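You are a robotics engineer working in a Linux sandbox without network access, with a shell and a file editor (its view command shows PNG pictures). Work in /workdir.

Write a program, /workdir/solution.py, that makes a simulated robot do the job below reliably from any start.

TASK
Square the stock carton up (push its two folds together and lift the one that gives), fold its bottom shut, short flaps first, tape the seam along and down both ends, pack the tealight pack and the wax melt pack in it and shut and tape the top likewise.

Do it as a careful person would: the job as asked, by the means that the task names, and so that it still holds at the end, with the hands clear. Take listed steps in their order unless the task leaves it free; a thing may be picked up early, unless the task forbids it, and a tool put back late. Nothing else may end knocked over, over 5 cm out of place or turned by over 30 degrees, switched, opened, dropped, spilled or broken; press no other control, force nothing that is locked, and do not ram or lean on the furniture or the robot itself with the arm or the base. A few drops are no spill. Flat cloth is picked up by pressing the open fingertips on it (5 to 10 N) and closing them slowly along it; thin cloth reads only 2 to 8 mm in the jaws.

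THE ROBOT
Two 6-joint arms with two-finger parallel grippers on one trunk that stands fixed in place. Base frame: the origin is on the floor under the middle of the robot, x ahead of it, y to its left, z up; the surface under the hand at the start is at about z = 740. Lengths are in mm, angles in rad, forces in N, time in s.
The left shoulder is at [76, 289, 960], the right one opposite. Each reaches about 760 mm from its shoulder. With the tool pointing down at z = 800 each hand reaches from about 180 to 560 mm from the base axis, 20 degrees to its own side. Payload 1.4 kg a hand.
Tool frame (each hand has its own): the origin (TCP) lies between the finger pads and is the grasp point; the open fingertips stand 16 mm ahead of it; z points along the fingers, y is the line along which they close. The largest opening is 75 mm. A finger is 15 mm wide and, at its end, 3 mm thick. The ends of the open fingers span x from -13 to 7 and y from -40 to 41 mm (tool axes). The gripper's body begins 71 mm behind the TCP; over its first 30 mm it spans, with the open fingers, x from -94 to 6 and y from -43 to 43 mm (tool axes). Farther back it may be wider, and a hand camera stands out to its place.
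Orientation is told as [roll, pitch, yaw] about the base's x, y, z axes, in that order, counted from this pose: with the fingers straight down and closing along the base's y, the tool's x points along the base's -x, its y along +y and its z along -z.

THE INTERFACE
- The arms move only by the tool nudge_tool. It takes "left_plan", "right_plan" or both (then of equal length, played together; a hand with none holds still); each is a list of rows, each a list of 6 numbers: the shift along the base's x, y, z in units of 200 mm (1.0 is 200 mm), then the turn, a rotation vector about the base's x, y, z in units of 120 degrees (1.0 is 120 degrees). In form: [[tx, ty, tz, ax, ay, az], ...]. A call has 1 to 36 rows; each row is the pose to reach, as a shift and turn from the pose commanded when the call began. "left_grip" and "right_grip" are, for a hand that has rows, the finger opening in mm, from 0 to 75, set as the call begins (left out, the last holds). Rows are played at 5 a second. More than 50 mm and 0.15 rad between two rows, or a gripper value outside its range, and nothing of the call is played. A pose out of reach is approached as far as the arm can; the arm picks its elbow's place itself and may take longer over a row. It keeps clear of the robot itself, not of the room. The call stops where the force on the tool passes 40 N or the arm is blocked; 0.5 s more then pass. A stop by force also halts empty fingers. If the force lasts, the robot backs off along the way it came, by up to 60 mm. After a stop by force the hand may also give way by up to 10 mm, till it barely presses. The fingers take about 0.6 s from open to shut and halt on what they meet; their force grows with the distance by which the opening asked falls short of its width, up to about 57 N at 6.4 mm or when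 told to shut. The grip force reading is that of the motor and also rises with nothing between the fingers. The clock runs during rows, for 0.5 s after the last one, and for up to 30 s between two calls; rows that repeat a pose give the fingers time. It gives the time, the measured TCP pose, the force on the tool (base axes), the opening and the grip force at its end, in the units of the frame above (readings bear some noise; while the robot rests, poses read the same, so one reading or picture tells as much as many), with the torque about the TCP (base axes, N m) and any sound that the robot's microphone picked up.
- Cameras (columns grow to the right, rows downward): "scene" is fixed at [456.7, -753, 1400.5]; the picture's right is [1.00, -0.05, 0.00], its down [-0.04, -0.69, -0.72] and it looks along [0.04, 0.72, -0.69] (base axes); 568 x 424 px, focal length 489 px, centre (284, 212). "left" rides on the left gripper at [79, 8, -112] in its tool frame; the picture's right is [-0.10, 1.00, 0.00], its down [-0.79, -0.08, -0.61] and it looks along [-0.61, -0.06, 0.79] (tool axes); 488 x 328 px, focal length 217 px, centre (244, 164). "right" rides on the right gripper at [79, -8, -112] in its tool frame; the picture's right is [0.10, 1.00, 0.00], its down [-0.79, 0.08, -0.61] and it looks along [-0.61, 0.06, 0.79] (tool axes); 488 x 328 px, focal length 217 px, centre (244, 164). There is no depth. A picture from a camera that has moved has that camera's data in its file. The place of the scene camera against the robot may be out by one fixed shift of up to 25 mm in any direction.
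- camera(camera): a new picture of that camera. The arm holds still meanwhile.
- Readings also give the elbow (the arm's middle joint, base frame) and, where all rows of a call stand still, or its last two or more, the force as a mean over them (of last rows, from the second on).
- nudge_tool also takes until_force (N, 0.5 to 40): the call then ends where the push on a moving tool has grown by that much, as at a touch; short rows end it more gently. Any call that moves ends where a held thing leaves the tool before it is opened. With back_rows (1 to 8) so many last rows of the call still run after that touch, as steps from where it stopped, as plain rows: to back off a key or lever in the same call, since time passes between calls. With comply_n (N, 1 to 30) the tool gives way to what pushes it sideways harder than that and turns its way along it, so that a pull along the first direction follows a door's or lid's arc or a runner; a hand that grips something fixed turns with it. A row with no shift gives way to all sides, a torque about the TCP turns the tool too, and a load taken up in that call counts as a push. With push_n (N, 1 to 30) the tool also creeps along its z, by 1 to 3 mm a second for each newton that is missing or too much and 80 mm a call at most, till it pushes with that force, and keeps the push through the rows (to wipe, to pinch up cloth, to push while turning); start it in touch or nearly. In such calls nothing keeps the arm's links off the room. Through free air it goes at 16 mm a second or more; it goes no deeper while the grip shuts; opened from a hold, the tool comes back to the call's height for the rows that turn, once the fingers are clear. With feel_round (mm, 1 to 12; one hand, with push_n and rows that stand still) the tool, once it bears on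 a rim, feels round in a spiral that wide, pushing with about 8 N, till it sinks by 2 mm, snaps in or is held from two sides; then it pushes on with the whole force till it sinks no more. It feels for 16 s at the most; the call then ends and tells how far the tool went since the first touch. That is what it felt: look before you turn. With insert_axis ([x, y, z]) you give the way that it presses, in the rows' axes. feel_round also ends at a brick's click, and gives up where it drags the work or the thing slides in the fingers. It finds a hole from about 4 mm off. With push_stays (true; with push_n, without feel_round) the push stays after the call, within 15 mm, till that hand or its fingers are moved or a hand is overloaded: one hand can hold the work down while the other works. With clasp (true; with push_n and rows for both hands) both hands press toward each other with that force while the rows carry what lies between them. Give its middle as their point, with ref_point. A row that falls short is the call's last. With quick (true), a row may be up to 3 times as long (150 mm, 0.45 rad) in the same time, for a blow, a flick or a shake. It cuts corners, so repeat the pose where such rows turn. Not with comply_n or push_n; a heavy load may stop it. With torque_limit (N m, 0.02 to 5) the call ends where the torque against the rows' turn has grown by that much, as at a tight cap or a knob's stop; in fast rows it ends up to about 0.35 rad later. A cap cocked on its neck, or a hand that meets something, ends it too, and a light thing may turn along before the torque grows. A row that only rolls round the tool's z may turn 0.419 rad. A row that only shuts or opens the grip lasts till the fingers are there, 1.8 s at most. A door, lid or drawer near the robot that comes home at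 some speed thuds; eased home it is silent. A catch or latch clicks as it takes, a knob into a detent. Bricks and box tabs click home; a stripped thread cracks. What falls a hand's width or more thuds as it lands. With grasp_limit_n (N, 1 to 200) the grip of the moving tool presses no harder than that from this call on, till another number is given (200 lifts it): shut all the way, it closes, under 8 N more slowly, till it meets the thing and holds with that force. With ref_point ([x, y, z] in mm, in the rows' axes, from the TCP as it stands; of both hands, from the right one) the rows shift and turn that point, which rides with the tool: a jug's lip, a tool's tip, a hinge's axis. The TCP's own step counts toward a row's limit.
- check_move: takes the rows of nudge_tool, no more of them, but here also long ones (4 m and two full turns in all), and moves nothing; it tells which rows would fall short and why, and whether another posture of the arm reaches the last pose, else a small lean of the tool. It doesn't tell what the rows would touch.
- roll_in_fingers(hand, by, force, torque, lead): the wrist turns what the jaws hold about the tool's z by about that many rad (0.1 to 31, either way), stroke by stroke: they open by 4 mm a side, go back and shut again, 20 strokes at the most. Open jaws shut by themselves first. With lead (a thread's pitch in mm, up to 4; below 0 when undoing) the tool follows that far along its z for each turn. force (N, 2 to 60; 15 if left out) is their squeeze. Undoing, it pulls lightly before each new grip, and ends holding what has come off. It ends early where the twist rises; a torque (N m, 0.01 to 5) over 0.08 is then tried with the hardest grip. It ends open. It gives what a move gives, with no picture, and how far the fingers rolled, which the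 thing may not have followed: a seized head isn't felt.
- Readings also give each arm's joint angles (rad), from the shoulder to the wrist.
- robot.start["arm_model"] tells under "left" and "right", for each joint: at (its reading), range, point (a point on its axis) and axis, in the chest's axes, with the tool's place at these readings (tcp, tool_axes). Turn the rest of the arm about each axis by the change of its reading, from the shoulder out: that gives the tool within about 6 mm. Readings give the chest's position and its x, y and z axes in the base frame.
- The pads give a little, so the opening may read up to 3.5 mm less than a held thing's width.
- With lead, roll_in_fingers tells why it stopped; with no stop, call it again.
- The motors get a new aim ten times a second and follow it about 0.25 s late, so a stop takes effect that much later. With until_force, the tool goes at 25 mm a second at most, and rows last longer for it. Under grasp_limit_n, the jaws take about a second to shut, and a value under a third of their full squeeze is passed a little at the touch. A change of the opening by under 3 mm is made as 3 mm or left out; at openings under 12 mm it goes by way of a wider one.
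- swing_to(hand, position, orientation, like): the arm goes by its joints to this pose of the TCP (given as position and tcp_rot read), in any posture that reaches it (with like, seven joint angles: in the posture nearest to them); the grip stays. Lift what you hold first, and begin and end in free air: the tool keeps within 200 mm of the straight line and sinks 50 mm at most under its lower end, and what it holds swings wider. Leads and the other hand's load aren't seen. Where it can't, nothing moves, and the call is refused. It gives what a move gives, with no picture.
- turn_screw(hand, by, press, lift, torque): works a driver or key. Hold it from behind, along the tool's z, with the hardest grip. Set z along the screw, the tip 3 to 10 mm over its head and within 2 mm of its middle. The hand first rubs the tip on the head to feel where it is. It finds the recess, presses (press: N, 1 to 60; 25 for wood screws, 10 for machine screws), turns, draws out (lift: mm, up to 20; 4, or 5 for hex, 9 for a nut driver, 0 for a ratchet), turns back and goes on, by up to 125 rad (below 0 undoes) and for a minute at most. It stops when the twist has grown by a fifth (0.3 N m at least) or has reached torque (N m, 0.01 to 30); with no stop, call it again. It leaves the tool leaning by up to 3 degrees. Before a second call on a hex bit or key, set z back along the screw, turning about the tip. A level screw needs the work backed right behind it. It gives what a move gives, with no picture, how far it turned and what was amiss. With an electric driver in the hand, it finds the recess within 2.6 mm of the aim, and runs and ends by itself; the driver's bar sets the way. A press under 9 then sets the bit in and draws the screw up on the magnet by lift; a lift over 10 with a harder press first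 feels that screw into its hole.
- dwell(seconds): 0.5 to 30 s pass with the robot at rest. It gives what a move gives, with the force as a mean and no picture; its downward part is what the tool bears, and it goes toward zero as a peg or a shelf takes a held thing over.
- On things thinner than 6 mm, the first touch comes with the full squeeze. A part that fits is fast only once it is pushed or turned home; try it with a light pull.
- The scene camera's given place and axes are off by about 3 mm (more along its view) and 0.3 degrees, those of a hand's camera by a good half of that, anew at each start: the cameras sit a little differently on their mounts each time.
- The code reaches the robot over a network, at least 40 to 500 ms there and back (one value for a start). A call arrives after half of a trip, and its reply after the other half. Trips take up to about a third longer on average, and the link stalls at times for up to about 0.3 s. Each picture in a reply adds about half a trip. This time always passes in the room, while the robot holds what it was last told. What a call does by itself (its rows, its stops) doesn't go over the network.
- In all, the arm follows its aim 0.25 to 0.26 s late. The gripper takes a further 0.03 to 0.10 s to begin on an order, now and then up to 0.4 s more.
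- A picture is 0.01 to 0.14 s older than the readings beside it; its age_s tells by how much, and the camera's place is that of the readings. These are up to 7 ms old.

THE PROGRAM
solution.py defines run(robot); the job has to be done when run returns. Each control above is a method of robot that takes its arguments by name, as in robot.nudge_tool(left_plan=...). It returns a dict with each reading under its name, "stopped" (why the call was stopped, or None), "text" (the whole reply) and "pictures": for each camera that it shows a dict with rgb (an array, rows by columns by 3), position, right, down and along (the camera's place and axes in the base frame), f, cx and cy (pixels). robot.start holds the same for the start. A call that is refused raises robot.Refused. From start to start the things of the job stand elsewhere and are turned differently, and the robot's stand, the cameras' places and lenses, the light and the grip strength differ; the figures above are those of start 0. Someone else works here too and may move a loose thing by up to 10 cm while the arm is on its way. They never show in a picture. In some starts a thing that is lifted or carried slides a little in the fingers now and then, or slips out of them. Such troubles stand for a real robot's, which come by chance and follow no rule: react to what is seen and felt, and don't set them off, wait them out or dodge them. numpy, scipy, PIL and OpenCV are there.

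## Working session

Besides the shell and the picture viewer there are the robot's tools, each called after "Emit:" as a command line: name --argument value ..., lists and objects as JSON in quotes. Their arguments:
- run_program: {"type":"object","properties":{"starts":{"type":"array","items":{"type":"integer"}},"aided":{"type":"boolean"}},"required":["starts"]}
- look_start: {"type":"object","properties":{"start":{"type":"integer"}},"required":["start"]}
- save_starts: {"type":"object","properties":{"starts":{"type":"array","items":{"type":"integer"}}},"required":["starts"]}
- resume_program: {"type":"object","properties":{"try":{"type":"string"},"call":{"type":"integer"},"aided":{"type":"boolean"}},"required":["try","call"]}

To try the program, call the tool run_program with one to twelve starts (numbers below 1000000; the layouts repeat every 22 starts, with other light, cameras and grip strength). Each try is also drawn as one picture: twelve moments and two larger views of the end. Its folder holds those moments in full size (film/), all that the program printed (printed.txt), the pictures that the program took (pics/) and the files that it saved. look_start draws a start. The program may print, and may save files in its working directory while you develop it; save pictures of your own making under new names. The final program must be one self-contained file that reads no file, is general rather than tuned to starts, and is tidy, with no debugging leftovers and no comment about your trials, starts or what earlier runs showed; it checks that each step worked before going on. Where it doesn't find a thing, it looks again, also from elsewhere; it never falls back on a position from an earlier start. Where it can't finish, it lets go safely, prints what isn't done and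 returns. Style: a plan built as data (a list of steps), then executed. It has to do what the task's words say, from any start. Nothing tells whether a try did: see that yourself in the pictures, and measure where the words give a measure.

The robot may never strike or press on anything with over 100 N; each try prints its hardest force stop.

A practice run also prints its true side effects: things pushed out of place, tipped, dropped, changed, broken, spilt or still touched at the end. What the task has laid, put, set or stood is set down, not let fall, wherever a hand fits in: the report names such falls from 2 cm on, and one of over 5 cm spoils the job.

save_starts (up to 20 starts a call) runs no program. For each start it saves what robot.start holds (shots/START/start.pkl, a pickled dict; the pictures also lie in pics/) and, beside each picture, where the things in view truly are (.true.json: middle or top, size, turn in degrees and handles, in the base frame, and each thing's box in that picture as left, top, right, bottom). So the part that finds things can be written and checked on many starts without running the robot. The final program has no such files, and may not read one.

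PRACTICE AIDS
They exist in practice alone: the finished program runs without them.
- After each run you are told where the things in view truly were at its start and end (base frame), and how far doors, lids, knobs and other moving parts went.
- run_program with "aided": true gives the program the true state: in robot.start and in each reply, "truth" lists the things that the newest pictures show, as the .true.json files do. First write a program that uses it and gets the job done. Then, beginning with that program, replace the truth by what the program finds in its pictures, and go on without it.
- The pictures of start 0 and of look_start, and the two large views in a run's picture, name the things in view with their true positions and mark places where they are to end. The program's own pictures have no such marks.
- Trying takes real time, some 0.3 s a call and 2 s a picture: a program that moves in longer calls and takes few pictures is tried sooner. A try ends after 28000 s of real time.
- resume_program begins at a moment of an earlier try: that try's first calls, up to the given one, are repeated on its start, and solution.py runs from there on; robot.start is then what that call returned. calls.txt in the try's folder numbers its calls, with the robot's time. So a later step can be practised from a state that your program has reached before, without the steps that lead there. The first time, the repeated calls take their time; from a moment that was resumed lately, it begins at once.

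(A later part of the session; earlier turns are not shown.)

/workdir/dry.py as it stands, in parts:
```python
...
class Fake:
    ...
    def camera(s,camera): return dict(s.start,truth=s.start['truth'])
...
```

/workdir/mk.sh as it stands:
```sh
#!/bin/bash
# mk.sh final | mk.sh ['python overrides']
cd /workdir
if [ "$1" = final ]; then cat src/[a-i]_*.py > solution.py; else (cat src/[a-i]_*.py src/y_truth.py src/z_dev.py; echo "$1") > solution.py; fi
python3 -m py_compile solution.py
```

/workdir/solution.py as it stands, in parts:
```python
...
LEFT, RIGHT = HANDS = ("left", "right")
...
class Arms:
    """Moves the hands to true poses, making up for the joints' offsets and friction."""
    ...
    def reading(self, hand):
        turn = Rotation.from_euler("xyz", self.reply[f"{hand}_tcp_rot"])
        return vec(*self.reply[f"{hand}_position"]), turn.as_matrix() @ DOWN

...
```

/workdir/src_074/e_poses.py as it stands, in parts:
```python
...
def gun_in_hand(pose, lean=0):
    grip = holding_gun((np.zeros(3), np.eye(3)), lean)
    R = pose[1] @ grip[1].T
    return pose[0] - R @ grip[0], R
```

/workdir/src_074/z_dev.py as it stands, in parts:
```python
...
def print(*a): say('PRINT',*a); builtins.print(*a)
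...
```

```bash
cd /workdir && cat src/z_dev.py && cat src/y_truth.py | head -60; cat mont.py
```

```text
# ================= dev harness
import pickle, sys, time, re, builtins, traceback, os
np.set_printoptions(precision=1,suppress=True,linewidth=200)
_out=open('out.txt','w'); _log=[]; _states={}; _calls=[0]; _truth={}; _job=[None]; _rows=[]
def say(*a): _out.write(' '.join(str(x) for x in a)+'\n'); _out.flush()
def print(*a): say('PRINT',*a); builtins.print(*a)
def I(v): return '('+','.join('%.0f'%x for x in v)+')'
def where():
    f=sys._getframe(2)
    while f and (f.f_code.co_name in('go','travel','grip','settle','watch','roll','shut','_go','look','_look','along_top','along_end','<listcomp>')): f=f.f_back
    return f'{f.f_code.co_name}:{f.f_lineno}'
class Counted:
    def __init__(s,r): s.r=r; s.start=r.start; s.Refused=r.Refused
    def __getattr__(s,k):
        def call(**a):
            _calls[0]+=1; r=getattr(s.r,k)(**a)
            if k=='camera': s.pic=r
            return r
        return call
def extra(s,w):
    T={t['name']:t for t in s.reply.get('truth') or []}; j=_job[0]
    if not T or not j.carton or not j.carton.standing: return ''
    C=true_carton(list(T.values())); o=''
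    if w.startswith(('draw_tape','carry_back')):
        c=j.carton; A=np.column_stack([c.along,c.away,Z]); p,R=gun_in_hand(s.pose(RIGHT)); x=A.T@R[:,0]
        o=f" read{I(A.T@(p+R@ROLLER-c.top))}{np.degrees(np.arctan2(-x[0],-x[2])):.0f}"; g=T.get('blue tape gun')
        if g and C:
            t=c.changed(place=C['c'],yaw=wrap(C['yaw'],180)); A=np.column_stack([t.along,t.away,Z]); d=A.T@(vec(*g['centre'])-g['handles'][0])
            lean=np.degrees(np.arctan2(-d[0],-d[2]))-10.8; R=gun_standing(0*X,X,lean)[1]; r=A.T@(vec(*g['centre'])-C['c']-54.5*Z)+R@ROLLER
            o+=f" true{I(r)}{lean:.0f} tilt{g['tilt']}"
    if C and w.startswith(('draw_tape','hold_down','crease','fold_top','fold_long','leave','push_short','put_in')):
        f=lambda v:'/'.join('-' if x is None else '%.0f'%x for x in v)
        o+=f" box{I(C['c'][:2])}{wrap(C['yaw'],180):.0f} a{C['a']:.0f} {f(C['up'] if C['R'][2,2]>0 else C['lo'])}"
    return o
_go0=Arms.go
def _go(s,paths,*a,**k):
    w=where()
    for h,p in paths.items():
        m=min(inverse(h,x)[1] for x in (p if isinstance(p,list) else [p]))
        if m<0: say('  !! reach',w,h,'%.2f'%m,[np.round(inverse(h,x)[0],2).tolist() for x in (p if isinstance(p,list) else [p]) if inverse(h,x)[1]==m][:1])
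    s.where=w; s.stops=[]
    try: return _go0(s,paths,*a,**k)
    finally:
        o=f"{w} c{_calls[0]} t{s.reply['time_s']:.0f}"
        for h in paths: o+=f" |{h[0].upper()}{I(s.pose(h)[0])} e{I(s.pose(h)[0]-s.aim[h][0])} F{I(s.reply[h+'_force'])} w{s.opening(h):.1f}/{s.squeeze(h):.0f}"
        try: o+=extra(s,w)
        except Exception as e: o+=' ?'+repr(e)[:40]
        if s.stops and not s.reply['stopped']: o+=' brushed '+','.join(s.stops)
        say('  .',o,' '.join(l[:170] for l in s.reply['text'].split('\n') if not re.match(r'(left_|right_|time_s|chest|left joints|right joints|stops so far)',l)))
Arms.go=_go
_play0=Arms.play
def _play(s,*a):
    r=_play0(s,*a)
    if r: s.stops.append(r[11:30])
    return r
Arms.play=_play
_look0=Arms.look
def _look(s,*hands):
    out=[]; w=where(); _truth.clear()
    for h in hands:
        out+=_look0(s,h); r=s.robot.pic
        for t in r.get('truth') or []: _truth[t['name']]=t
        p=dict(r['pictures'][h]); p['rgb']=cv2.imencode('.png',np.asarray(p['rgb'],np.uint8))[1]
        _log.append(dict(cam=h,where=w,call=_calls[0],pic=p,read=s.reading(h),w=s.opening(h),cal=s.calibration[h].copy(),truth=r.get('truth')))
    return out
if not os.environ.get('DRY'): Arms.look=_look
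def truth_line():
    C=true_carton(list(_truth.values())) if _truth else None
    if C is None: return ''
    f=lambda v:'/'.join('-' if x is None else '%.0f'%x for x in v)
    return f"TRUE {I(C['c'])} yaw {C['yaw']:.0f} up {I(100*C['R'][:,2])} a {C['a']:.0f} top {f(C['up'])} bot {f(C['lo'])}"
_fc0=find_carton
def find_carton(views,expected):
    c,q=_fc0(views,expected)
    say(f" carton #{len(_log)-1} {sys._getframe(1).f_code.co_name[:4]} q{q:.2f} {I(c.centre)} yaw {c.yaw:.0f} skew {c.skew:.0f} {I(c.flaps)}",truth_line()); return c,q
_fit0=fit
def fit(views,model,guess,spread,*a,**k):
    r=_fit0(views,model,guess,spread,*a,**k)
    if sys._getframe(1).f_code.co_name=='confirm_carton': say(f" conf #{len(_log)-1} q{r[1]:.2f} {I(r[0]-guess)}",truth_line())
    return r
_pf0=Pack.find
def _pf(s,views):
    v,q=locate(views,s.model,s.values,vec(30,30,30),pitch=15); ok=_pf0(s,views); t=_truth.get(s.name)
    say(f" {s.name} #{len(_log)-1} q{q:.2f} {I(v)}",t and f"TRUE {I(t['centre'])} {t['yaw']} tilt {t['tilt']}"); return ok
if not os.environ.get('DRY'): Pack.find=_pf
_sa0=Pack.sits_at
def _sa(s,v,seat):
    ok=_sa0(s,v,seat); t=_truth.get(s.name); say(f" seat #{len(_log)-1} {ok}",t and I(v.pose[1].T@(t['centre']-v.pose[0]))); return ok
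Pack.sits_at=_sa
_fg0=Job.find_gun
def _fg(s,views):
    v,q=locate(views,gun_model,[None]*3 if s.gun is None else s.gun,vec(30,30,15),360,15); t=_truth.get('blue tape gun')
    say(f" gun #{len(_log)-1} q{q:.2f} {I(v)}",t and f"TRUE {I(t['centre'])} {t['yaw']} tilt {t['tilt']}"); return _fg0(s,views)
if not os.environ.get('DRY'): Job.find_gun=_fg
_ss0=Job.see_slip
def _ss(s,lean):
    _ss0(s,lean); v=View(RIGHT,s.arms.robot.pic['pictures'][RIGHT],s.arms.reading(RIGHT),s.arms.opening(RIGHT),s.arms.calibration[RIGHT]); held=gun_in_hand(v.pose,lean); t=_truth.get('blue tape gun')
    say(f" slip #{len(_log)-1} {I(s.slip)} q{fit([v],lambda x:gun_parts(slipped(held,x)),s.slip,vec(6,4,10))[1]:.2f}",t and f"TRUE centre {I(held[1].T@(t['centre']-held[0]))} handle {I(held[1].T@(t['handles'][0]-held[0]))} tilt {t['tilt']}")
if not os.environ.get('DRY'): Job.see_slip=_ss
_tc0=tape_cover
def tape_cover(views,carton):
    r=_tc0(views,carton); say(' tape',np.round(r,2).tolist(),[(n,{k:v for k,v in t.items() if k not in('name','box')}) for n,t in _truth.items() if 'tape' in n and 'gun' not in n]); return [1,1,1] if TRUST_TAPE else r
def dump(j):
    a=j.arms; c=j.carton
    return pickle.dumps(dict(arms={k:getattr(a,k) for k in('calibration','slack','sent','aim','adrift','asked')},reply={k:v for k,v in a.reply.items() if k not in('pictures','truth')},job={k:getattr(j,k) for k in('gun','gun_home','edge')},
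        packs={n:dict(p.__dict__) for n,p in j.packs.items()},carton=c and (c.values,c.standing,c.lower),calls=_calls[0]))
def load(j,b):
    d=pickle.loads(b); j.arms.__dict__.update(d['arms']); j.__dict__.update(d['job']); j.carton=Carton(*d['carton']); j.arms.reply=d['reply']; _calls[0]=d['calls']
    for n,p in j.packs.items(): p.__dict__.update(d['packs'][n])
def save(): pickle.dump(_log,open('log.pkl','wb')); pickle.dump(_states,open('states.pkl','wb'))
def wrapped(i,name,step):
    def f(job,*a):
        if RESUME and _job[0] is None: load(job,pickle.load(open(f'/workdir/runs/{RESUME[0]}/states.pkl','rb'))[RESUME[1]])
        _job[0]=job; _states.setdefault(i,dump(job)); save()
        say(f"== {i} {name} call {_calls[0]} t{job.arms.reply['time_s']:.0f} real {time.time()-_t0:.0f} cpu {time.process_time():.0f}")
        step(job,*a)
        if i==0:
            say(' cal',job.arms.calibration,'edge',job.edge); T={t['name']:t for e in _log for t in e['truth'] or []}
            if T:
                C=true_carton(list(T.values())); say(' err carton',I(job.carton.centre-C['c']),'%.1f'%wrap(job.carton.yaw-C['yaw']),*[(I(v[:2]-vec(*T[n]['centre'][:2])),round(float(wrap(v[2]-T[n]['yaw'],180)),1)) for n,v in [(p.name,p.values) for p in job.packs.values()]+[('blue tape gun',job.gun)] if n in T])
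    return f
_run0=run; _t0=time.time()
def run(robot):
    steps=[(n,wrapped(i,n,s),*a) for i,(n,s,*a) in enumerate(PLAN)]
    PLAN[:]=steps[RESUME[1] if RESUME else 0:LAST+1]
    try: _run0(Counted(robot))
    except Exception: say(traceback.format_exc()); raise
    finally:
        if _job[0]: _states.setdefault(LAST+1,dump(_job[0]))
        save(); say('== end call',_calls[0],'real %.0f'%(time.time()-_t0))
RESUME=None; LAST=99; TRUST_TAPE=True

def true_carton(things):
    T={t['name'].replace('stock carton ',''):t for t in things}
    al=[T[n]['now'] for n in('left wall','right wall') if n in T]+[180-T[n]['now'] for n in('back wall',) if n in T]
    a=al[0] if al else 88; up=[T.get(f'{k} top flap',{}).get('now') for k in('right','left','front','back')]; lo=[T.get(f'{k} bottom flap',{}).get('now') for k in('right','left','front','back')]
    parts=carton_parts(a-90,[x or 0 for x in up],[x or 0 for x in lo]); P=[];Q=[]
    for i,k in enumerate(('right','left','front','back')):
        for j,nm in enumerate(('stock carton' if k=='front' else k+' wall',k+' top flap',k+' bottom flap')):
            if nm in T: P.append(parts[3*i+j].mean(0));Q.append(T[nm]['centre'])
    if len(P)<3: return None
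    P=np.array(P);Q=np.array(Q,float)
    if np.linalg.svd(P-P.mean(0))[1][1]<30: return None
    R=Rotation.align_vectors(Q-Q.mean(0),P-P.mean(0))[0].as_matrix(); c=Q.mean(0)-R@P.mean(0)
    return dict(c=c,R=R,a=a,up=up,lo=lo,parts=[p@R.T+c for p in parts],err=np.abs(P@R.T+c-Q).max(),yaw=wrap(heading(R[:,0])+90))
import sys
from PIL import Image, ImageDraw
def mont(fs,out,cols=2,scale=1.0):
    ims=[Image.open(f).convert('RGB') for f in fs]
    ims=[i.resize((int(i.width*scale),int(i.height*scale)),Image.LANCZOS) for i in ims]
    w=max(i.width for i in ims);h=max(i.height for i in ims)
    W=Image.new('RGB',(w*cols,h*((len(ims)+cols-1)//cols)))
    for j,(im,f) in enumerate(zip(ims,fs)):
        ImageDraw.Draw(im).text((2,2),f.split('/')[-1],fill=(0,255,0)); W.paste(im,((j%cols)*w,(j//cols)*h))
    W.save(out)
if __name__=='__main__': mont(sys.argv[4:],sys.argv[1],int(sys.argv[2]),float(sys.argv[3]))
```

```bash
cd /workdir && grep -n "gun" src/e_poses.py src/c_things.py | head -50; sed -n '/^HANDLE/,/^def pack_grasp/p' src/e_poses.py | head -80
```

```text
src/e_poses.py:79:    """The shut left hand on the far long flap, clear of the gun's way."""
src/e_poses.py:124:def holding_gun(gun, lean=0):
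src/e_poses.py:125:    """The hand on the gun's handle: leaning, to shift it, or upright with the camera over the roll, to tape."""
src/e_poses.py:126:    p, R = gun
src/e_poses.py:130:def bearing_gun(gun, lean=0, force=np.zeros(3)):
src/e_poses.py:131:    """The aim that holds the gun there and presses its roller on with a force."""
src/e_poses.py:132:    p, R = gun
src/e_poses.py:133:    return pushing(RIGHT, holding_gun(gun, lean), force, p + R @ ROLLER, GUN_WEIGHT, p + R @ GUN_MASS)
src/e_poses.py:136:def gun_standing(roller, along, lean):
src/e_poses.py:137:    """The gun on its roller, its handle up and leaning the way that it travels."""
src/e_poses.py:143:def gun_in_hand(pose, lean=0):
src/e_poses.py:144:    grip = holding_gun((np.zeros(3), np.eye(3)), lean)
src/c_things.py:181:# The tape gun lies on its side: x runs from the handle to the roller, z across the tape.
src/c_things.py:191:def gun_lying(values):
src/c_things.py:195:def slipped(gun, slip):
src/c_things.py:196:    """The gun after it has slid along its x and z and sagged about the fingers."""
src/c_things.py:197:    p, R = gun
src/c_things.py:201:def gun_model(values):
src/c_things.py:202:    return gun_parts(gun_lying(values))
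src/c_things.py:205:def gun_parts(gun):
src/c_things.py:206:    p, R = gun
```

```bash
cd /workdir && sed -n 118,150p src/e_poses.py; sed -n 178,215p src/c_things.py; cat > probe_tail.py <<'E'

def run(robot):
    a=Arms(robot)
    print(robot.start['text'][:900])
    for cam in ('right','scene'):
        r=robot.camera(camera=cam)
        for t in r['truth']:
            if 'gun' in t['name']:
                held=gun_in_hand(a.reading(RIGHT)); print(cam,t, held[1].T@(t['centre']-held[0]), held[1].T@(t['handles'][0]-held[0]))
E
cat src/[a-i]_*.py src/y_truth.py probe_tail.py > solution.py
```

```text
            pose = holding_pack(point, axis, lean)
            if room(LEFT, pose, raised(pose, 60)) > 0.1:
                return point, axis, lean
    return None


def holding_gun(gun, lean=0):
    """The hand on the gun's handle: leaning, to shift it, or upright with the camera over the roll, to tape."""
    p, R = gun
    return p + R @ GUN_GRIP, tool(sin(lean) * R[:, 0] - cos(lean) * R[:, 2], R[:, 0] * (-1 if lean else 1))


def bearing_gun(gun, lean=0, force=np.zeros(3)):
    """The aim that holds the gun there and presses its roller on with a force."""
    p, R = gun
    return pushing(RIGHT, holding_gun(gun, lean), force, p + R @ ROLLER, GUN_WEIGHT, p + R @ GUN_MASS)


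def gun_standing(roller, along, lean):
    """The gun on its roller, its handle up and leaning the way that it travels."""
    x, y = -cos(lean) * Z - sin(lean) * along, sin(lean) * Z - cos(lean) * along
    R = np.column_stack([x, y, np.cross(x, y)])
    return roller - R @ ROLLER, R


def gun_in_hand(pose, lean=0):
    grip = holding_gun((np.zeros(3), np.eye(3)), lean)
    R = pose[1] @ grip[1].T
    return pose[0] - R @ grip[0], R
        return norm(np.maximum(beyond, 0))


# The tape gun lies on its side: x runs from the handle to the roller, z across the tape.
GUN_MIDDLE, GUN_WEIGHT, HANDLE_WIDTH = TABLE + 29, 3.9, 20.0
ROLLER, ROLLER_RADIUS = vec(141.5, -50.5, 0), 12.0
GUN_GRIP, GUN_MASS = vec(-55, -17, -7), vec(15, -17, -7)
RING = np.array([(cos(a), sin(a), 0) for a in range(0, 360, 18)])
ROLL = np.vstack([vec(37, 9.5, z) + 53 * RING for z in (-26, 24.5)])
CORE = vec(37, 9.5, 24) + 37 * RING
HANDLE = block(vec(-87, -17.5, 0), 65 * X, 9.5 * Y, 15 * Z)


def gun_lying(values):
    return vec(*values[:2], GUN_MIDDLE), rot(Z, values[2])


def slipped(gun, slip):
    """The gun after it has slid along its x and z and sagged about the fingers."""
    p, R = gun
    return swung((p + R @ vec(slip[0], 0, slip[1]), R), p + R @ GUN_GRIP, rot(R[:, 1], slip[2]))


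def gun_model(values):
    return gun_parts(gun_lying(values))


def gun_parts(gun):
    p, R = gun
    return [((BLUE,), GROUND, [HANDLE @ R.T + p]), ((BLUE,), (ORANGE, CARD), [CORE @ R.T + p]),
            ((ORANGE, CARD), GROUND, [ROLL @ R.T + p])]
```

Emit:
resume_program --try "075_start219" --call 208 --aided true

```text
start 219: the program ran to its end; ended at 433 s after 2 calls; force stops 0; side effects: wk tape gun is still touched; picture: runs/076_start219/film.png
truly, at the start (base frame, mm): stock carton middle [494.0, -215.0, 742.0], turned -78.0 degrees; tealight pack middle [457.0, 21.0, 760.0], turned -123.0 degrees; stock carton inside top [451.0, -225.0, 823.0], turned -78.0 degrees; wax melt pack middle [620.0, 131.0, 758.0], turned -55.0 degrees; stock carton left bottom flap middle [403.0, -204.0, 748.0], turned to 0.0 degrees (shut 90.0, open 0.0); stock carton front bottom flap middle [405.0, -234.0, 742.0], turned to 0.0 degrees (shut 90.0, open 0.0); stock carton left wall middle [488.0, -186.0, 748.0], turned to 2.0 degrees (shut 90.0, open 0.0); stock carton back bottom flap middle [438.0, -391.0, 751.0], turned to 0.0 degrees (shut 90.0, open 0.0); stock carton back wall middle [528.0, -372.0, 751.0], turned to 178.0 degrees (shut 90.0, open 0.0); stock carton left top flap middle [574.0, -168.0, 748.0], turned to 0.0 degrees (shut 90.0, open 0.0); stock carton front top flap middle [584.0, -196.0, 742.0], turned to 0.0 degrees (shut 90.0, open 0.0); stock carton back top flap middle [617.0, -353.0, 751.0], turned to 0.0 degrees (shut 90.0, open 0.0); blue tape gun middle [502.0, -591.0, 769.0], turned 10.0 degrees
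truly, at the end (base frame, mm): stock carton middle [435.0, -148.0, 871.0], turned -35.0 degrees; tealight pack middle [415.0, 411.0, 760.0], turned -1.0 degrees; stock carton inside top [482.0, -81.0, 916.0], turned -35.0 degrees; blue tape gun middle [671.0, -206.0, 1113.0], turned 136.0 degrees; stock carton back bottom flap middle [510.0, -51.0, 922.0], turned to 90.5 degrees (shut 90.0, open 0.0); stock carton left bottom flap middle [425.0, -44.0, 914.0], turned to 96.6 degrees (shut 90.0, open 0.0); stock carton back wall middle [534.0, -18.0, 871.0], turned to 92.4 degrees (shut 90.0, open 0.0); stock carton left wall middle [392.0, -19.0, 871.0], turned to 87.6 degrees (shut 90.0, open 0.0); stock carton front bottom flap middle [458.0, -115.0, 922.0], turned to 90.4 degrees (shut 90.0, open 0.0); stock carton right bottom flap middle [544.0, -122.0, 913.0], turned to 97.7 degrees (shut 90.0, open 0.0); stock carton back top flap middle [534.0, -17.0, 780.0], turned to -0.8 degrees (shut 90.0, open 0.0); stock carton left top flap middle [393.0, -19.0, 784.0], turned to 0.0 degrees (shut 90.0, open 0.0); stock carton right wall middle [576.0, -147.0, 871.0], turned to 87.6 degrees (shut 90.0, open 0.0); stock carton front top flap middle [436.0, -147.0, 780.0], turned to 2.1 degrees (shut 90.0, open 0.0); carton leaflet middle [905.0, -175.0, 873.0], turned -98.0 degrees
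truly, parts that move: stock carton left bottom flap turns from 90 (shut) to 0 (open) degrees: 0 at the start, -0.4 to 159.2 on the way, 96.6 at the end; stock carton front bottom flap turns from 90 (shut) to 0 (open) degrees: 0 at the start, -1.5 to 90.5 on the way, 90.4 at the end; stock carton left wall turns from 90 (shut) to 0 (open) degrees: 2 at the start, 2 to 135 on the way, 87.6 at the end; stock carton back bottom flap turns from 90 (shut) to 0 (open) degrees: 0 at the start, 0 to 90.6 on the way, 90.5 at the end; stock carton back wall turns from 90 (shut) to 0 (open) degrees: 178 at the start, 45 to 178 on the way, 92.4 at the end; stock carton left top flap turns from 90 (shut) to 0 (open) degrees: 0 at the start, 0 to 0 on the way, 0 at the end; stock carton front top flap turns from 90 (shut) to 0 (open) degrees: 0 at the start, -0.4 to 2.4 on the way, 2.1 at the end; stock carton back top flap turns from 90 (shut) to 0 (open) degrees: 0 at the start, -1 to 1.7 on the way, -0.8 at the end
time_s: 431.7
left_position: [475.4, 72.4, 1015.4]
left_tcp_rot: [-1.107, -0.141, -0.024]
left_force: [-0.2, -0.9, -2.5]
left_torque: [0.03, -0.05, 0.07]
left_grip_width: 0.0
left_grip_force: 30.5
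left_joint angles: [0.175, 0.639, 0.0, 1.208, 0.88, 0.506, 0.309]
left_elbow: [234.8, 268.9, 1172.0]
right_position: [675.5, -189.5, 1183.3]
right_tcp_rot: [1.476, -1.476, -0.541]
right_force: [-14.9, 1.1, -10.5]
right_torque: [0.02, -0.04, -0.08]
right_grip_width: 21.8
right_grip_force: 53.1
right_joint angles: [-0.049, 0.805, 0.0, 0.654, 0.127, 0.585, 0.08]
right_elbow: [269.9, -309.9, 1142.9]
right joints allow a turn about the tool's z of: [0.349, -2.094]
chest position: [0.4, -0.0, 960.1]
chest axes: [[1.0, 0.0, -0.0001], [0.0, 1.0, 0.0001], [0.0001, -0.0001, 1.0]]
right {'name': 'blue tape gun', 'centre': [671.0, -206.0, 1113.0], 'size': [307.0, 125.0, 58.0], 'yaw': 136.0, 'tilt': 91, 'foot_top_z': [952.0, 1274.0], 'handles': [[666.0, -205.0, 1208.0]]} [14.54516829 -4.21910202  8.32018975] [-79.57386752 -17.76625323  11.33379097]
scene {'name': 'blue tape gun', 'centre': [671.0, -206.0, 1113.0], 'size': [307.0, 125.0, 58.0], 'yaw': 136.0, 'tilt': 91, 'foot_top_z': [952.0, 1274.0], 'handles': [[666.0, -205.0, 1208.0]]} [14.54516829 -4.21910202  8.32018975] [-79.57386752 -17.76625323  11.33379097]
```

Emit:
resume_program --try "075_start219" --call 209 --aided true

```text
start 219: the program ran to its end; ended at 439 s after 2 calls; force stops 0; side effects: wk tape gun is still touched; picture: runs/077_start219/film.png
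truly, at the start (base frame, mm): stock carton middle [494.0, -215.0, 742.0], turned -78.0 degrees; tealight pack middle [457.0, 21.0, 760.0], turned -123.0 degrees; stock carton inside top [451.0, -225.0, 823.0], turned -78.0 degrees; wax melt pack middle [620.0, 131.0, 758.0], turned -55.0 degrees; stock carton left bottom flap middle [403.0, -204.0, 748.0], turned to 0.0 degrees (shut 90.0, open 0.0); stock carton front bottom flap middle [405.0, -234.0, 742.0], turned to 0.0 degrees (shut 90.0, open 0.0); stock carton left wall middle [488.0, -186.0, 748.0], turned to 2.0 degrees (shut 90.0, open 0.0); stock carton back bottom flap middle [438.0, -391.0, 751.0], turned to 0.0 degrees (shut 90.0, open 0.0); stock carton back wall middle [528.0, -372.0, 751.0], turned to 178.0 degrees (shut 90.0, open 0.0); stock carton left top flap middle [574.0, -168.0, 748.0], turned to 0.0 degrees (shut 90.0, open 0.0); stock carton front top flap middle [584.0, -196.0, 742.0], turned to 0.0 degrees (shut 90.0, open 0.0); stock carton back top flap middle [617.0, -353.0, 751.0], turned to 0.0 degrees (shut 90.0, open 0.0); blue tape gun middle [502.0, -591.0, 769.0], turned 10.0 degrees
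truly, at the end (base frame, mm): stock carton middle [435.0, -148.0, 871.0], turned -35.0 degrees; stock carton inside top [482.0, -81.0, 916.0], turned -35.0 degrees; blue tape gun middle [418.0, -508.0, 882.0], turned 48.0 degrees; stock carton back bottom flap middle [510.0, -51.0, 922.0], turned to 90.5 degrees (shut 90.0, open 0.0); stock carton left bottom flap middle [425.0, -44.0, 914.0], turned to 96.6 degrees (shut 90.0, open 0.0); stock carton back wall middle [534.0, -18.0, 871.0], turned to 92.4 degrees (shut 90.0, open 0.0); stock carton left wall middle [392.0, -19.0, 871.0], turned to 87.6 degrees (shut 90.0, open 0.0); stock carton front bottom flap middle [458.0, -115.0, 922.0], turned to 90.4 degrees (shut 90.0, open 0.0); stock carton right bottom flap middle [544.0, -122.0, 913.0], turned to 97.7 degrees (shut 90.0, open 0.0); stock carton back top flap middle [534.0, -17.0, 780.0], turned to -0.8 degrees (shut 90.0, open 0.0); stock carton left top flap middle [393.0, -19.0, 784.0], turned to 0.0 degrees (shut 90.0, open 0.0); stock carton right wall middle [576.0, -147.0, 871.0], turned to 87.6 degrees (shut 90.0, open 0.0)
truly, parts that move: stock carton left bottom flap turns from 90 (shut) to 0 (open) degrees: 0 at the start, 0 to 96.6 on the way, 96.6 at the end; stock carton front bottom flap turns from 90 (shut) to 0 (open) degrees: 0 at the start, 0 to 90.4 on the way, 90.4 at the end; stock carton left wall turns from 90 (shut) to 0 (open) degrees: 2 at the start, 2 to 87.6 on the way, 87.6 at the end; stock carton back bottom flap turns from 90 (shut) to 0 (open) degrees: 0 at the start, 0 to 90.5 on the way, 90.5 at the end; stock carton back wall turns from 90 (shut) to 0 (open) degrees: 178 at the start, 92.4 to 178 on the way,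 92.4 at the end; stock carton left top flap turns from 90 (shut) to 0 (open) degrees: 0 at the start, 0 to 0 on the way, 0 at the end; stock carton front top flap turns from 90 (shut) to 0 (open) degrees: 0 at the start, 0 to 0 on the way, 0 at the end; stock carton back top flap turns from 90 (shut) to 0 (open) degrees: 0 at the start, -0.8 to 0 on the way, -0.8 at the end
time_s: 438.5
left_position: [475.4, 72.4, 1015.4]
left_tcp_rot: [-1.107, -0.141, -0.024]
left_force: [-0.3, -0.9, -2.5]
left_torque: [0.03, -0.05, 0.07]
left_grip_width: 0.0
left_grip_force: 30.5
left_joint angles: [0.175, 0.639, 0.0, 1.208, 0.88, 0.506, 0.309]
left_elbow: [234.8, 268.9, 1172.0]
right_position: [388.8, -561.3, 873.1]
right_tcp_rot: [0.014, -0.061, -2.26]
right_force: [3.6, -1.8, -1.8]
right_torque: [-0.27, 0.12, 0.04]
right_grip_width: 21.8
right_grip_force: 53.1
right_joint angles: [-0.752, 0.613, 0.0, 1.438, 1.072, 1.63, 1.506]
right_elbow: [184.9, -416.9, 1175.9]
right joints allow a turn about the tool's z of: [0.524, -3.665]
chest position: [0.3, -0.0, 960.1]
chest axes: [[1.0, 0.0, 0.0], [0.0, 1.0, 0.0001], [0.0, -0.0001, 1.0]]
right {'name': 'blue tape gun', 'centre': [418.0, -508.0, 882.0], 'size': [307.0, 125.0, 58.0], 'yaw': 48.0, 'tilt': 1, 'foot_top_z': [851.0, 913.0], 'handles': [[369.0, -590.0, 882.0]]} [ 4.04975609 -5.8169224   5.68089435] [-90.21852175 -20.06470615  -0.27665989]
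scene {'name': 'blue tape gun', 'centre': [418.0, -508.0, 882.0], 'size': [307.0, 125.0, 58.0], 'yaw': 48.0, 'tilt': 1, 'foot_top_z': [851.0, 913.0], 'handles': [[369.0, -590.0, 882.0]]} [ 4.04975609 -5.8169224   5.68089435] [-90.21852175 -20.06470615  -0.27665989]
```

```bash
cd /workdir && ./mk.sh final; P=runs/075_start219/pics; python3 mont.py v/a.png 4 0.65 $P/216_right.png $P/255_left.png $P/256_right.png $P/277_right.png $P/279_right.png $P/313_left.png $P/316_left.png $P/329_right.png $P/335_left.png $P/336_right.png $P/338_right.png $P/341_right.png
```

```text
(no output)
```

View /workdir/v/a.png

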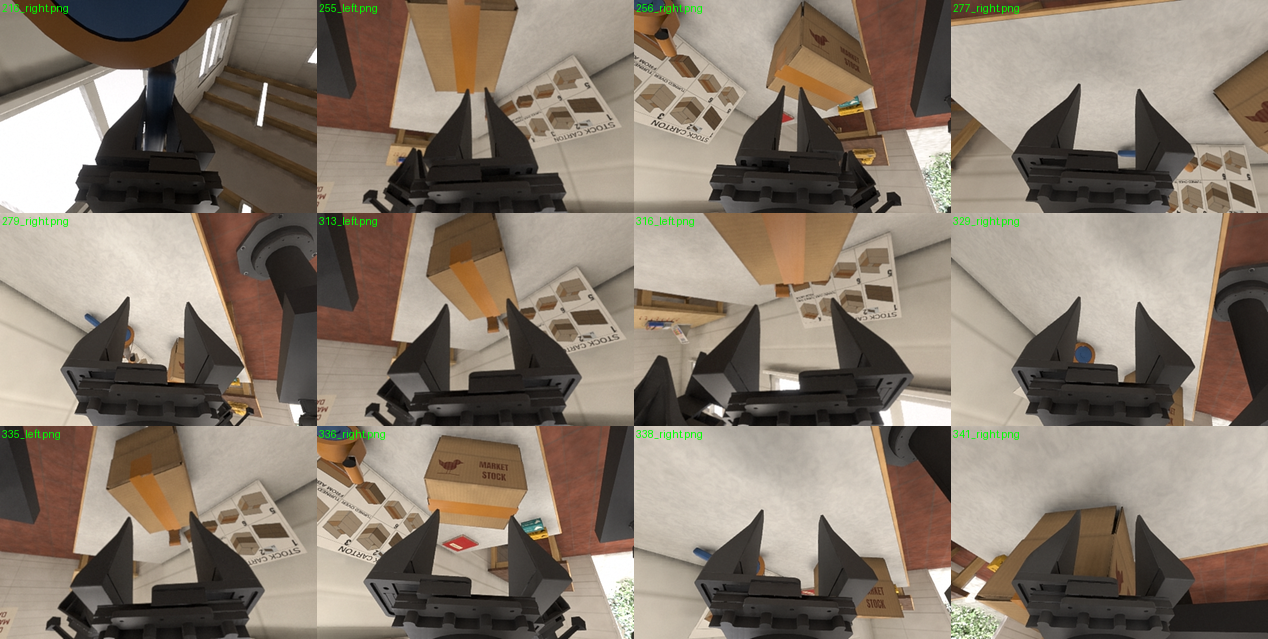

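```bash
cd /workdir && sed -n 1,125p src/g_carton.py
```

```text
    # ------------------------------------------------------------ squaring up and turning

    def slide_flat(self):
        """Slides the flat carton under two fingertips until it lies straight before the robot."""
        for _ in range(6):
            self.see_carton()
            centre, yaw, goal = level(self.carton.centre) + TABLE * Z, wrap(self.carton.yaw), FLAT_PLACE.copy()
            if abs(yaw) < 5 and norm(centre - goal) < 22:
                return
            turn = -np.clip(yaw, -50, 50)
            if abs(yaw) > 50:
                goal[0] = min(goal[0], self.edge + 245)
            lead = np.clip(0.4 * (goal - centre)[1], 0, 60) * (abs(yaw) < 45) * self.carton.along

            def tip(hand, share, height, force=0.0):
                offset = rot(Z, turn * share) @ (lead + rot(Z, -turn / 2) @ (100 * SIDE[hand] * Y))
                return pressing(hand, centre + (goal - centre) * share + offset + height * Z, force)

            self.arms.travel(each(tip, 0, 80), grip=0)
            self.confirm_carton()
            self.arms.go(each(lambda hand: [tip(hand, 0, 25), tip(hand, 0, 9, 7)]), step=15, hold=1)
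            self.arms.go(each(lambda hand: [tip(hand, share, 9, 7) for share in np.linspace(0.2, 1.05, 5)]), step=15, hold=1)
            self.arms.go(each(lambda hand: [tip(hand, 1, 25), tip(hand, 1, 130)]))
            self.carton = self.carton.changed(place=goal, yaw=yaw + turn)
        raise Trouble("the carton doesn't slide into place")

    def square_up(self):
        """Pushes the two folds together, lifts the right one, and bends it past square so that it stays."""
        if self.carton.skew > 70:
            self.slide_flat()
        arms, carton = self.arms, self.carton
        right, away, start = -carton.along, carton.away, 90 - carton.skew
        fixed = level(carton.centre) - (HALF_LONG + HALF_WIDE * sin(carton.skew)) * right + TABLE * Z
        stop = tool(1.1 * right + 0.1 * away - Z, -away)

        def fold(angle):
            return fixed + (222 + 160 * cos(angle)) * right + 160 * sin(angle) * Z

        def lifter(point, angle):
            overhang = np.interp(angle, (0, 45, 90, 135), (0, 0.32, 0.32, 0))
            return tip_at(point, tool(overhang * right + 0.4 * away - Z, -away))

        def squeezing(stages):
            lines = [(angle, force * unit(fold(angle) - fixed)) for angle, force in stages]
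            return {LEFT: [pushing(LEFT, tip_at(fixed, stop), level(push) - 2 * Z) for _, push in lines],
                    RIGHT: [pushing(RIGHT, lifter(fold(angle) - 4 * Z, angle), -push) for angle, push in lines]}

        first = start * (start > 20)
        arms.travel({LEFT: tip_at(fixed - 25 * right + 100 * Z, stop), RIGHT: lifter(fold(first) + 20 * right + 100 * Z, 0)},
                    grip=0)
        self.confirm_carton()
        arms.go({LEFT: tip_at(fixed - 15 * right - 2 * Z, stop), RIGHT: lifter(fold(first) + 18 * right - 2 * Z, 0)}, step=15)
        if not first:
            for stages in ([(0, 5), (0, 12)], [(6, 18), (12, 27)]):
                arms.go(squeezing(stages), step=10, hold=1)
        stages = [(25, 16), (40, 11), (60, 8), (80, 7), (100, 7), (115, 8), (128, 9), (138, 10)]
        arms.go(squeezing([(angle, force) for angle, force in stages if angle > first]), step=10, hold=5)
        paths = squeezing([(120, 4), (100, 0)])
        paths[LEFT][1:] = [tip_at(fixed - out * right + up * Z, stop) for out, up in ((30, 10), (70, 40), (70, 120))]
        paths[RIGHT] += [lifter(fold(80) + 25 * right + 5 * Z, 0), lifter(fold(80) + 70 * right - 40 * away + 40 * Z, 0)]
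        arms.go(paths, step=15)
        self.see_carton(*[carton.changed(place=fixed + (HALF_LONG + HALF_WIDE * sin(skew)) * right, skew=skew)
                          for skew in (2, 45, FLAT)])
        require(abs(self.carton.skew) < 12, "the carton is not square")

    def stand_up(self, x, y):
        """Pinches both short flaps of the lying carton and rolls it till it stands with them on top."""
        arms, carton = self.arms, self.carton
        if carton.standing:
            return
        foot, margin = (TOP_WALL, 70) if carton.lower == SHUT else (FLAP_REACH, 98)
        goal = vec(max(x, self.edge + margin), y, 0)
        start = level(carton.centre) + max(5, min(570, self.edge + 325) - carton.centre[0]) * carton.away

        def pinch(hand, roll, dip, reach, height=0.0, lift=0.0, centre=start):
            turn = rot(Z, -carton.yaw * roll / 90) @ rot(carton.along, roll)
            middle = centre + (goal - centre) * roll / 90 + (TABLE + SIDE_WALL * cos(roll) + foot * sin(roll) + height) * Z
            p = middle + turn @ (SIDE[hand] * (HALF_LONG + CARD_THICK / 2) * carton.along - reach * carton.away - 5 * Z)
            return pushing(hand, (p, turn @ tool(carton.away * cos(dip) - Z * sin(dip), -Z)), lift * Z)

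        def shut(*hands):
            arms.grip(hands, 0)
            require(all(arms.opening(hand) > 1 for hand in hands), "a flap is not in the fingers")

        here, lift = level(carton.centre), 1.0
        arms.travel(each(pinch, 0, 50, 165, 130, centre=here), grip=50)
        self.confirm_carton()
        arms.travel(each(pinch, 0, 30, 156, 15, centre=here))
        arms.go(each(lambda hand: [pinch(hand, 0, 26, 132, centre=here), pinch(hand, 0, 17, 124)]), step=10, hold=1)
        shut(*HANDS)
        arms.go(each(lambda hand: [pinch(hand, roll, 17, 126, 8, lift) for roll in (0, 10, 20, 30, 45)]), step=15, hold=1)
        for hand in HANDS:
            arms.grip([hand], 16)
            arms.go({hand: [pinch(hand, 45, -5, 122, 5), pinch(hand, 45, -28, 106, 4)]}, turn=0.08, hold=1)
            shut(hand)
        arms.go(each(lambda hand: [pinch(hand, roll, -28, 106, 12, lift) for roll in (50, 60, 70, 80, 90)]), step=15, hold=1)
        arms.go(each(pinch, 90, -28, 106, -2), step=8, hold=1)
        arms.grip(HANDS, 40)
        arms.go(each(lambda hand: [pinch(hand, 90, -28, 150), pinch(hand, 90, -35, 180)]))
        self.see_carton(carton.changed(place=goal, yaw=0, standing=True), carton)
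        require(self.carton.standing, "the carton doesn't stand")

    def clasp(self, middle, yaw):
        """Sets a fingertip on each end wall, to both sides of a point."""
        self.arms.travel(each(clasping, middle + 110 * Z, yaw, gap=50, outward=28), grip=0)
        self.confirm_carton()
        self.arms.go(each(lambda hand: [clasping(hand, middle, yaw, gap=gap) for gap in (22, 5)]))
        self.arms.go(each(clasping, middle, yaw, CLASP), step=10)

    def turn_to(self, x, y, yaw, leeway=1):
        """Slides and turns the standing carton between two fingertips."""
        for _ in range(3):
            carton = self.carton
            goal = vec(max(x, self.edge + 92), y, carton.centre[2])
            if abs(carton.yaw - yaw) < 6 * leeway and norm(carton.centre - goal) < 25 * leeway:
                return

            def tips(hand, share, force=0.0, gap=0.0):
                middle = carton.centre + (goal - carton.centre) * share + 10 * Z
                return clasping(hand, middle, carton.yaw + (yaw - carton.yaw) * share, force, gap)

            self.clasp(carton.centre + 10 * Z, carton.yaw)
            self.arms.go(each(lambda hand: [tips(hand, share, CLASP) for share in np.linspace(0.125, 1.03, 8)]),
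                         step=12, turn=0.07, hold=1)
```

```bash
cd /workdir && sed -n 48,125p runs/075_start208/calls.txt | awk '{printf "%s:%s:%s ", $1,$2,substr($4,1,3)}'; echo; ls runs/075_start208/pics | grep png | head -60 | tr '\n' ' '
```

```text
48:89.3:cam 49:92.1:nud 50:92.3:cam 51:92.5:cam 52:95.1:nud 53:96.9:nud 54:99.0:nud 55:101.7:nud 56:101.8:cam 57:102.0:cam 58:105.5:nud 59:105.6:cam 60:108.1:nud 61:109.1:nud 62:110.8:nud 63:112.3:nud 64:114.9:nud 65:115.1:cam 66:117.5:nud 67:119.3:nud 68:120.8:nud 69:120.9:cam 70:124.2:nud 71:124.4:cam 72:124.6:cam 73:128.0:nud 74:128.2:cam 75:128.4:cam 76:130.6:nud 77:133.4:nud 78:136.3:nud 79:144.2:nud 80:146.2:nud 81:151.3:nud 82:154.4:nud 83:154.5:cam 84:154.8:cam 85:156.2:nud 86:157.4:nud 87:159.1:nud 88:159.2:cam 89:159.4:cam 90:162.4:nud 91:162.6:cam 92:162.8:cam 93:165.0:nud 94:171.7:nud 95:176.8:nud 96:179.4:nud 97:179.6:cam 98:179.8:cam 99:181.2:nud 100:182.4:nud 101:184.1:nud 102:184.2:cam 103:184.4:cam 104:187.3:nud 105:187.4:cam 106:187.6:cam 107:189.8:nud 108:196.5:nud 109:201.6:nud 110:204.4:nud 111:204.5:cam 112:204.7:cam 113:206.2:nud 114:207.4:nud 115:209.2:nud 116:209.3:cam 117:209.6:cam 118:212.4:nud 119:212.5:cam 120:212.7:cam 121:214.9:nud 122:221.6:nud 123:226.7:nud 124:229.3:nud 125:229.5:cam 
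000_left.png 000_right.png 000_scene.png 006_left.png 007_right.png 009_left.png 010_right.png 013_left.png 014_right.png 016_left.png 017_right.png 020_left.png 030_left.png 033_left.png 045_left.png 047_left.png 048_right.png 051_left.png 052_right.png 058_left.png 059_right.png 062_left.png 063_right.png 070_left.png 071_right.png 073_right.png 081_right.png 085_right.png 088_left.png 089_right.png 091_left.png 092_right.png 103_left.png 104_right.png 108_left.png 109_right.png 111_left.png 113_right.png 119_left.png 120_right.png 125_left.png 126_right.png 128_left.png 129_right.png 135_left.png 136_right.png 141_left.png 142_right.png 144_left.png 145_right.png 151_left.png 152_right.png 154_left.png 155_right.png 174_left.png 175_right.png 177_left.png 178_right.png 205_left.png 206_right.png 
```

```bash
cd /workdir && P=runs/075_start208/pics; python3 mont.py v/a.png 4 0.65 $P/088_left.png $P/089_right.png $P/103_left.png $P/104_right.png $P/119_left.png $P/120_right.png $P/135_left.png $P/136_right.png $P/151_left.png $P/152_right.png $P/111_left.png $P/113_right.png; grep -A12 "== 4 " runs/074_start11[0-3]/out.txt | cut -d/ -f2- | cut -c1-230 | grep -v "conf\|see_carton:"
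```

```text
074_start110/out.txt:== 4 square the carton up call 76 t134 real 147 cpu 12
074_start110/out.txt- carton #27 see_ q0.97 (525,-142,746) yaw 2 skew 88 (1,1,1,-1) TRUE (529,-139,746) yaw 2 up (100,4,0) a 2 top -0/0/0/0 bot -/0/0/0
074_start110/out.txt-  . slide_flat:1162 c80 t141 |L(518,-31,833) e(0,-1,-2) F(-10,6,-0) w0.0/44 |R(520,-234,834) e(-1,0,-1) F(-8,-2,0) w0.0/44 
074_start110/out.txt-  . slide_flat:1164 c83 t144 |L(513,-26,769) e(16,-12,39) F(-6,4,11) w0.0/44 |R(514,-234,765) e(18,4,25) F(-0,-1,12) w0.0/44 
074_start110/out.txt-  . slide_flat:1165 c84 t146 |L(514,-24,770) e(19,-32,38) F(4,-5,6) w0.0/44 |R(513,-231,766) e(26,-15,25) F(1,-4,8) w0.0/44 
074_start110/out.txt-  . slide_flat:1166 c85 t148 |L(518,-9,882) e(1,-2,-3) F(-3,2,-3) w0.0/44 |R(513,-217,886) e(1,-5,1) F(-1,-1,-2) w0.0/44 
074_start110/out.txt- carton #31 see_ q0.93 (526,-138,746) yaw 1 skew 88 (1,2,1,-1) TRUE (529,-136,746) yaw 1 up (100,2,-0) a 2 top -/0/0/0 bot -/0/0/0
074_start110/out.txt-  . square_up:1192 c89 t154 |L(523,87,850) e(2,-2,-1) F(-12,1,1) w0.0/44 |R(524,-349,855) e(0,1,0) F(-7,1,-0) w0.0/44 
074_start110/out.txt-  . square_up:1195 c92 t156 |L(523,79,756) e(2,0,7) F(1,0,2) w0.0/44 |R(522,-349,754) e(-2,-1,1) F(1,-0,2) w0.0/45 
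--
074_start111/out.txt:== 4 square the carton up call 67 t129 real 142 cpu 12
074_start111/out.txt- carton #26 see_ q0.97 (527,-140,747) yaw 3 skew 88 (1,0,1,-3) TRUE (521,-146,746) yaw 2 up (100,4,0) a 2 top -0/0/0/0 bot -0/0/0/0
074_start111/out.txt-  . square_up:1192 c71 t138 |L(513,87,850) e(-0,1,-1) F(6,0,0) w0.0/40 |R(532,-352,857) e(-0,0,2) F(-6,2,0) w0.0/44 
074_start111/out.txt-  . square_up:1195 c74 t141 |L(511,77,753) e(-3,0,4) F(-10,3,6) w0.0/41 |R(531,-352,755) e(-1,-2,2) F(1,1,4) w0.0/44 
074_start111/out.txt-  . square_up:1198 c75 t144 |L(510,44,756) e(8,23,-8) F(-4,9,2) w0.0/40 |R(532,-340,755) e(14,-76,6) F(-1,-16,3) w0.0/44 
074_start111/out.txt-  . square_up:1198 c76 t147 |L(510,46,758) e(27,75,-38) F(-4,26,3) w0.0/40 |R(532,-324,788) e(43,-144,7) F(2,-29,2) w0.0/44 
074_start111/out.txt-  . square_up:1200 c78 t157 |L(511,53,754) e(5,14,-0) F(1,6,0) w0.0/41 |R(504,-91,875) e(7,-74,40) F(2,-11,18) w0.0/44 
074_start111/out.txt-  . square_up:1204 c79 t162 |L(511,132,869) e(1,1,-1) F(-2,-1,-2) w0.0/41 |R(489,-271,952) e(1,1,-0) F(7,1,1) w0.0/44 
074_start111/out.txt- carton #30 see_ q0.87 (516,-78,823) yaw 1 skew 3 (1,0,1,-2) TRUE (511,-86,824) yaw 0 up (100,1,0) a 88 top -0/1/0/-0 bot -0/0/0/0
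074_start111/out.txt-== 5 stand it bottom up call 82 t166 real 183 cpu 13
--
074_start112/out.txt:== 4 square the carton up call 86 t152 real 173 cpu 13
074_start112/out.txt- carton #31 see_ q0.92 (529,-137,746) yaw 5 skew 89 (1,2,1,-2) TRUE (526,-138,746) yaw 4 up (100,7,-0) a 2 top -0/0/0/0 bot -0/0/0/0
074_start112/out.txt-  . square_up:1192 c90 t160 |L(510,88,850) e(-0,-1,-1) F(-4,0,2) w0.0/44 |R(539,-350,855) e(-1,-1,-0) F(-12,3,-1) w0.0/46 
074_start112/out.txt-  . square_up:1195 c93 t163 |L(507,80,754) e(-3,1,5) F(-7,2,5) w0.0/44 |R(538,-349,755) e(-2,-2,2) F(-0,-0,6) w0.0/46 
074_start112/out.txt-  . square_up:1198 c94 t166 |L(508,54,755) e(7,30,-10) F(-6,11,4) w0.0/43 |R(539,-336,755) e(15,-76,6) F(2,-14,3) w0.0/46 
074_start112/out.txt-  . square_up:1198 c95 t169 |L(504,52,757) e(21,78,-40) F(1,24,1) w0.0/43 |R(547,-321,791) e(55,-145,11) F(2,-28,3) w0.0/45 
074_start112/out.txt-  . square_up:1200 c97 t179 |L(506,58,754) e(2,16,-1) F(-4,7,1) w0.0/44 |R(509,-89,878) e(13,-74,43) F(-1,-12,18) w0.0/46 
074_start112/out.txt-  . square_up:1204 c98 t184 |L(507,134,870) e(1,1,-1) F(-3,-2,-2) w0.0/44 |R(494,-270,951) e(0,1,-1) F(7,2,1) w0.0/46 
074_start112/out.txt- carton #35 see_ q0.91 (522,-91,823) yaw 3 skew 8 (1,2,1,-1) TRUE (519,-94,823) yaw 3 up (100,6,0) a 82 top -0/1/0/0 bot -0/0/0/0
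074_start112/out.txt-== 5 stand it bottom up call 101 t188 real 212 cpu 13
--
074_start113/out.txt:== 4 square the carton up call 68 t113 real 121 cpu 11
074_start113/out.txt- carton #23 see_ q0.96 (510,-122,747) yaw 2 skew 88 (-1,0,2,-1) TRUE (525,-123,746) yaw 2 up (100,3,-0) a 2 top -0/0/0/0 bot -0/0/0/0
074_start113/out.txt-  . square_up:1192 c72 t120 |L(501,105,850) e(-0,1,-0) F(2,-1,2) w0.0/41 |R(513,-336,856) e(1,-2,1) F(-8,1,-1) w0.0/41 
074_start113/out.txt-  . square_up:1195 c75 t122 |L(497,95,749) e(-5,1,0) F(-6,1,2) w0.0/40 |R(510,-335,755) e(-1,-3,2) F(-0,0,5) w0.0/42 
074_start113/out.txt-  . square_up:1198 c76 t125 |L(496,67,750) e(7,27,-13) F(-4,9,2) w0.0/41 |R(511,-314,755) e(10,-65,3) F(2,-12,4) w0.0/42 
074_start113/out.txt-  . square_up:1198 c77 t127 |L(497,66,752) e(27,74,-40) F(-5,25,1) w0.0/40 |R(512,-298,785) e(35,-131,-1) F(0,-27,2) w0.0/41 
074_start113/out.txt-  . square_up:1200 c79 t137 |L(498,75,749) e(4,17,-5) F(0,6,0) w0.0/40 |R(491,-66,872) e(7,-66,36) F(0,-10,16) w0.0/42 
074_start113/out.txt-  . square_up:1204 c80 t142 |L(500,150,869) e(-0,0,-2) F(-4,-2,-2) w0.0/40 |R(468,-254,951) e(-1,0,-1) F(7,1,1) w0.0/42 
074_start113/out.txt- carton #27 see_ q0.84 (505,-63,823) yaw -0 skew 4 (-0,0,2,-0) TRUE (518,-66,823) yaw -1 up (100,-1,-0) a 86 top 0/1/0/0 bot 0/0/0/0
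074_start113/out.txt-== 5 stand it bottom up call 83 t145 real 158 cpu 11
```

View /workdir/v/a.png

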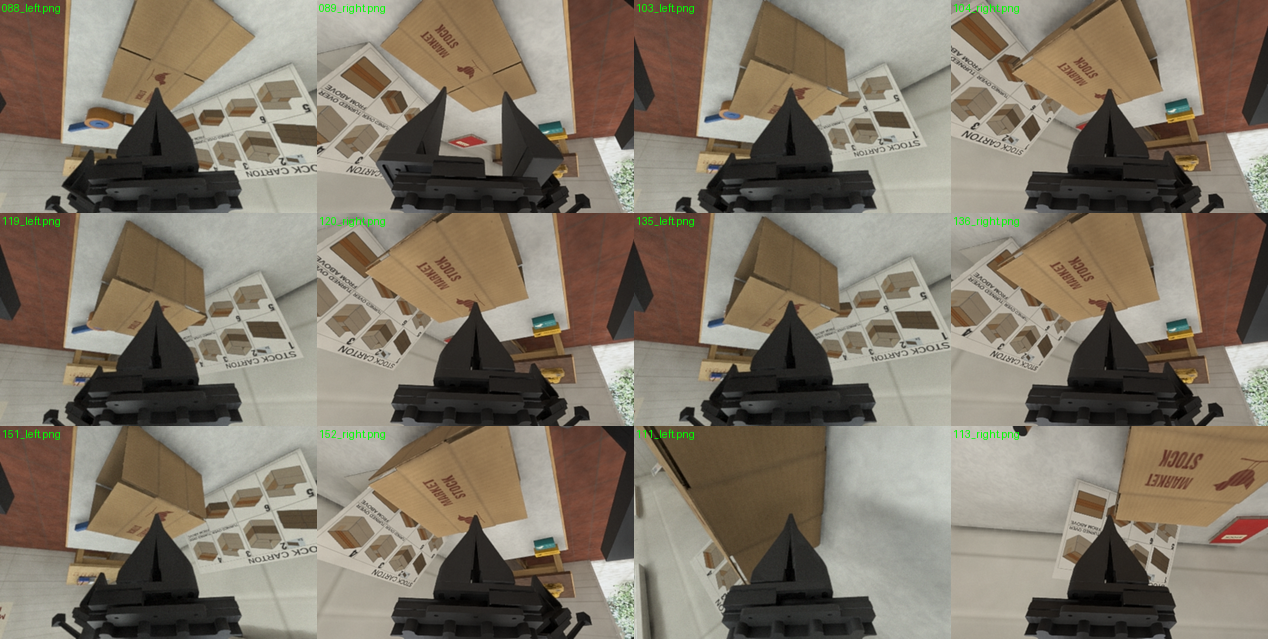

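```bash
cd /workdir && for d in runs/074_* runs/070_* runs/067_*; do echo -n "$(basename $d) "; grep -B1 "== 5 " $d/out.txt | head -1 | sed -E 's/.*skew (-?[0-9]+).* a ([0-9]+) .*/skew \1 a \2/' | tr '\n' ';'; done; echo; ./mk.sh 'TRUST_TAPE=False;LAST=4'
```

```text
074_start110 skew 3 a 87;074_start111 skew 3 a 88;074_start112 skew 8 a 82;074_start113 skew 4 a 86;074_start114 skew 4 a 87;074_start115 skew 9 a 81;074_start116 skew 4 a 86;074_start117 skew 4 a 86;074_start118 skew 9 a 82;074_start119 skew 2 a 88;074_start121 skew 5 a 86;074_start122 skew 4 a 87;070_start11 skew 3 a 87;070_start12 skew 3 a 87;070_start16 skew 3 a 87;070_start17 skew 3 a 87;070_start18 skew 4 a 86;070_start19 skew 3 a 87;070_start20 skew 3 a 87;070_start21 skew 8 a 82;067_start3 skew 10 a 81;067_start4 skew 4 a 87;067_start5 skew 10 a 80;067_start6 skew 3 a 88;067_start7 skew 4 a 86;067_start8 skew 4 a 87;
```

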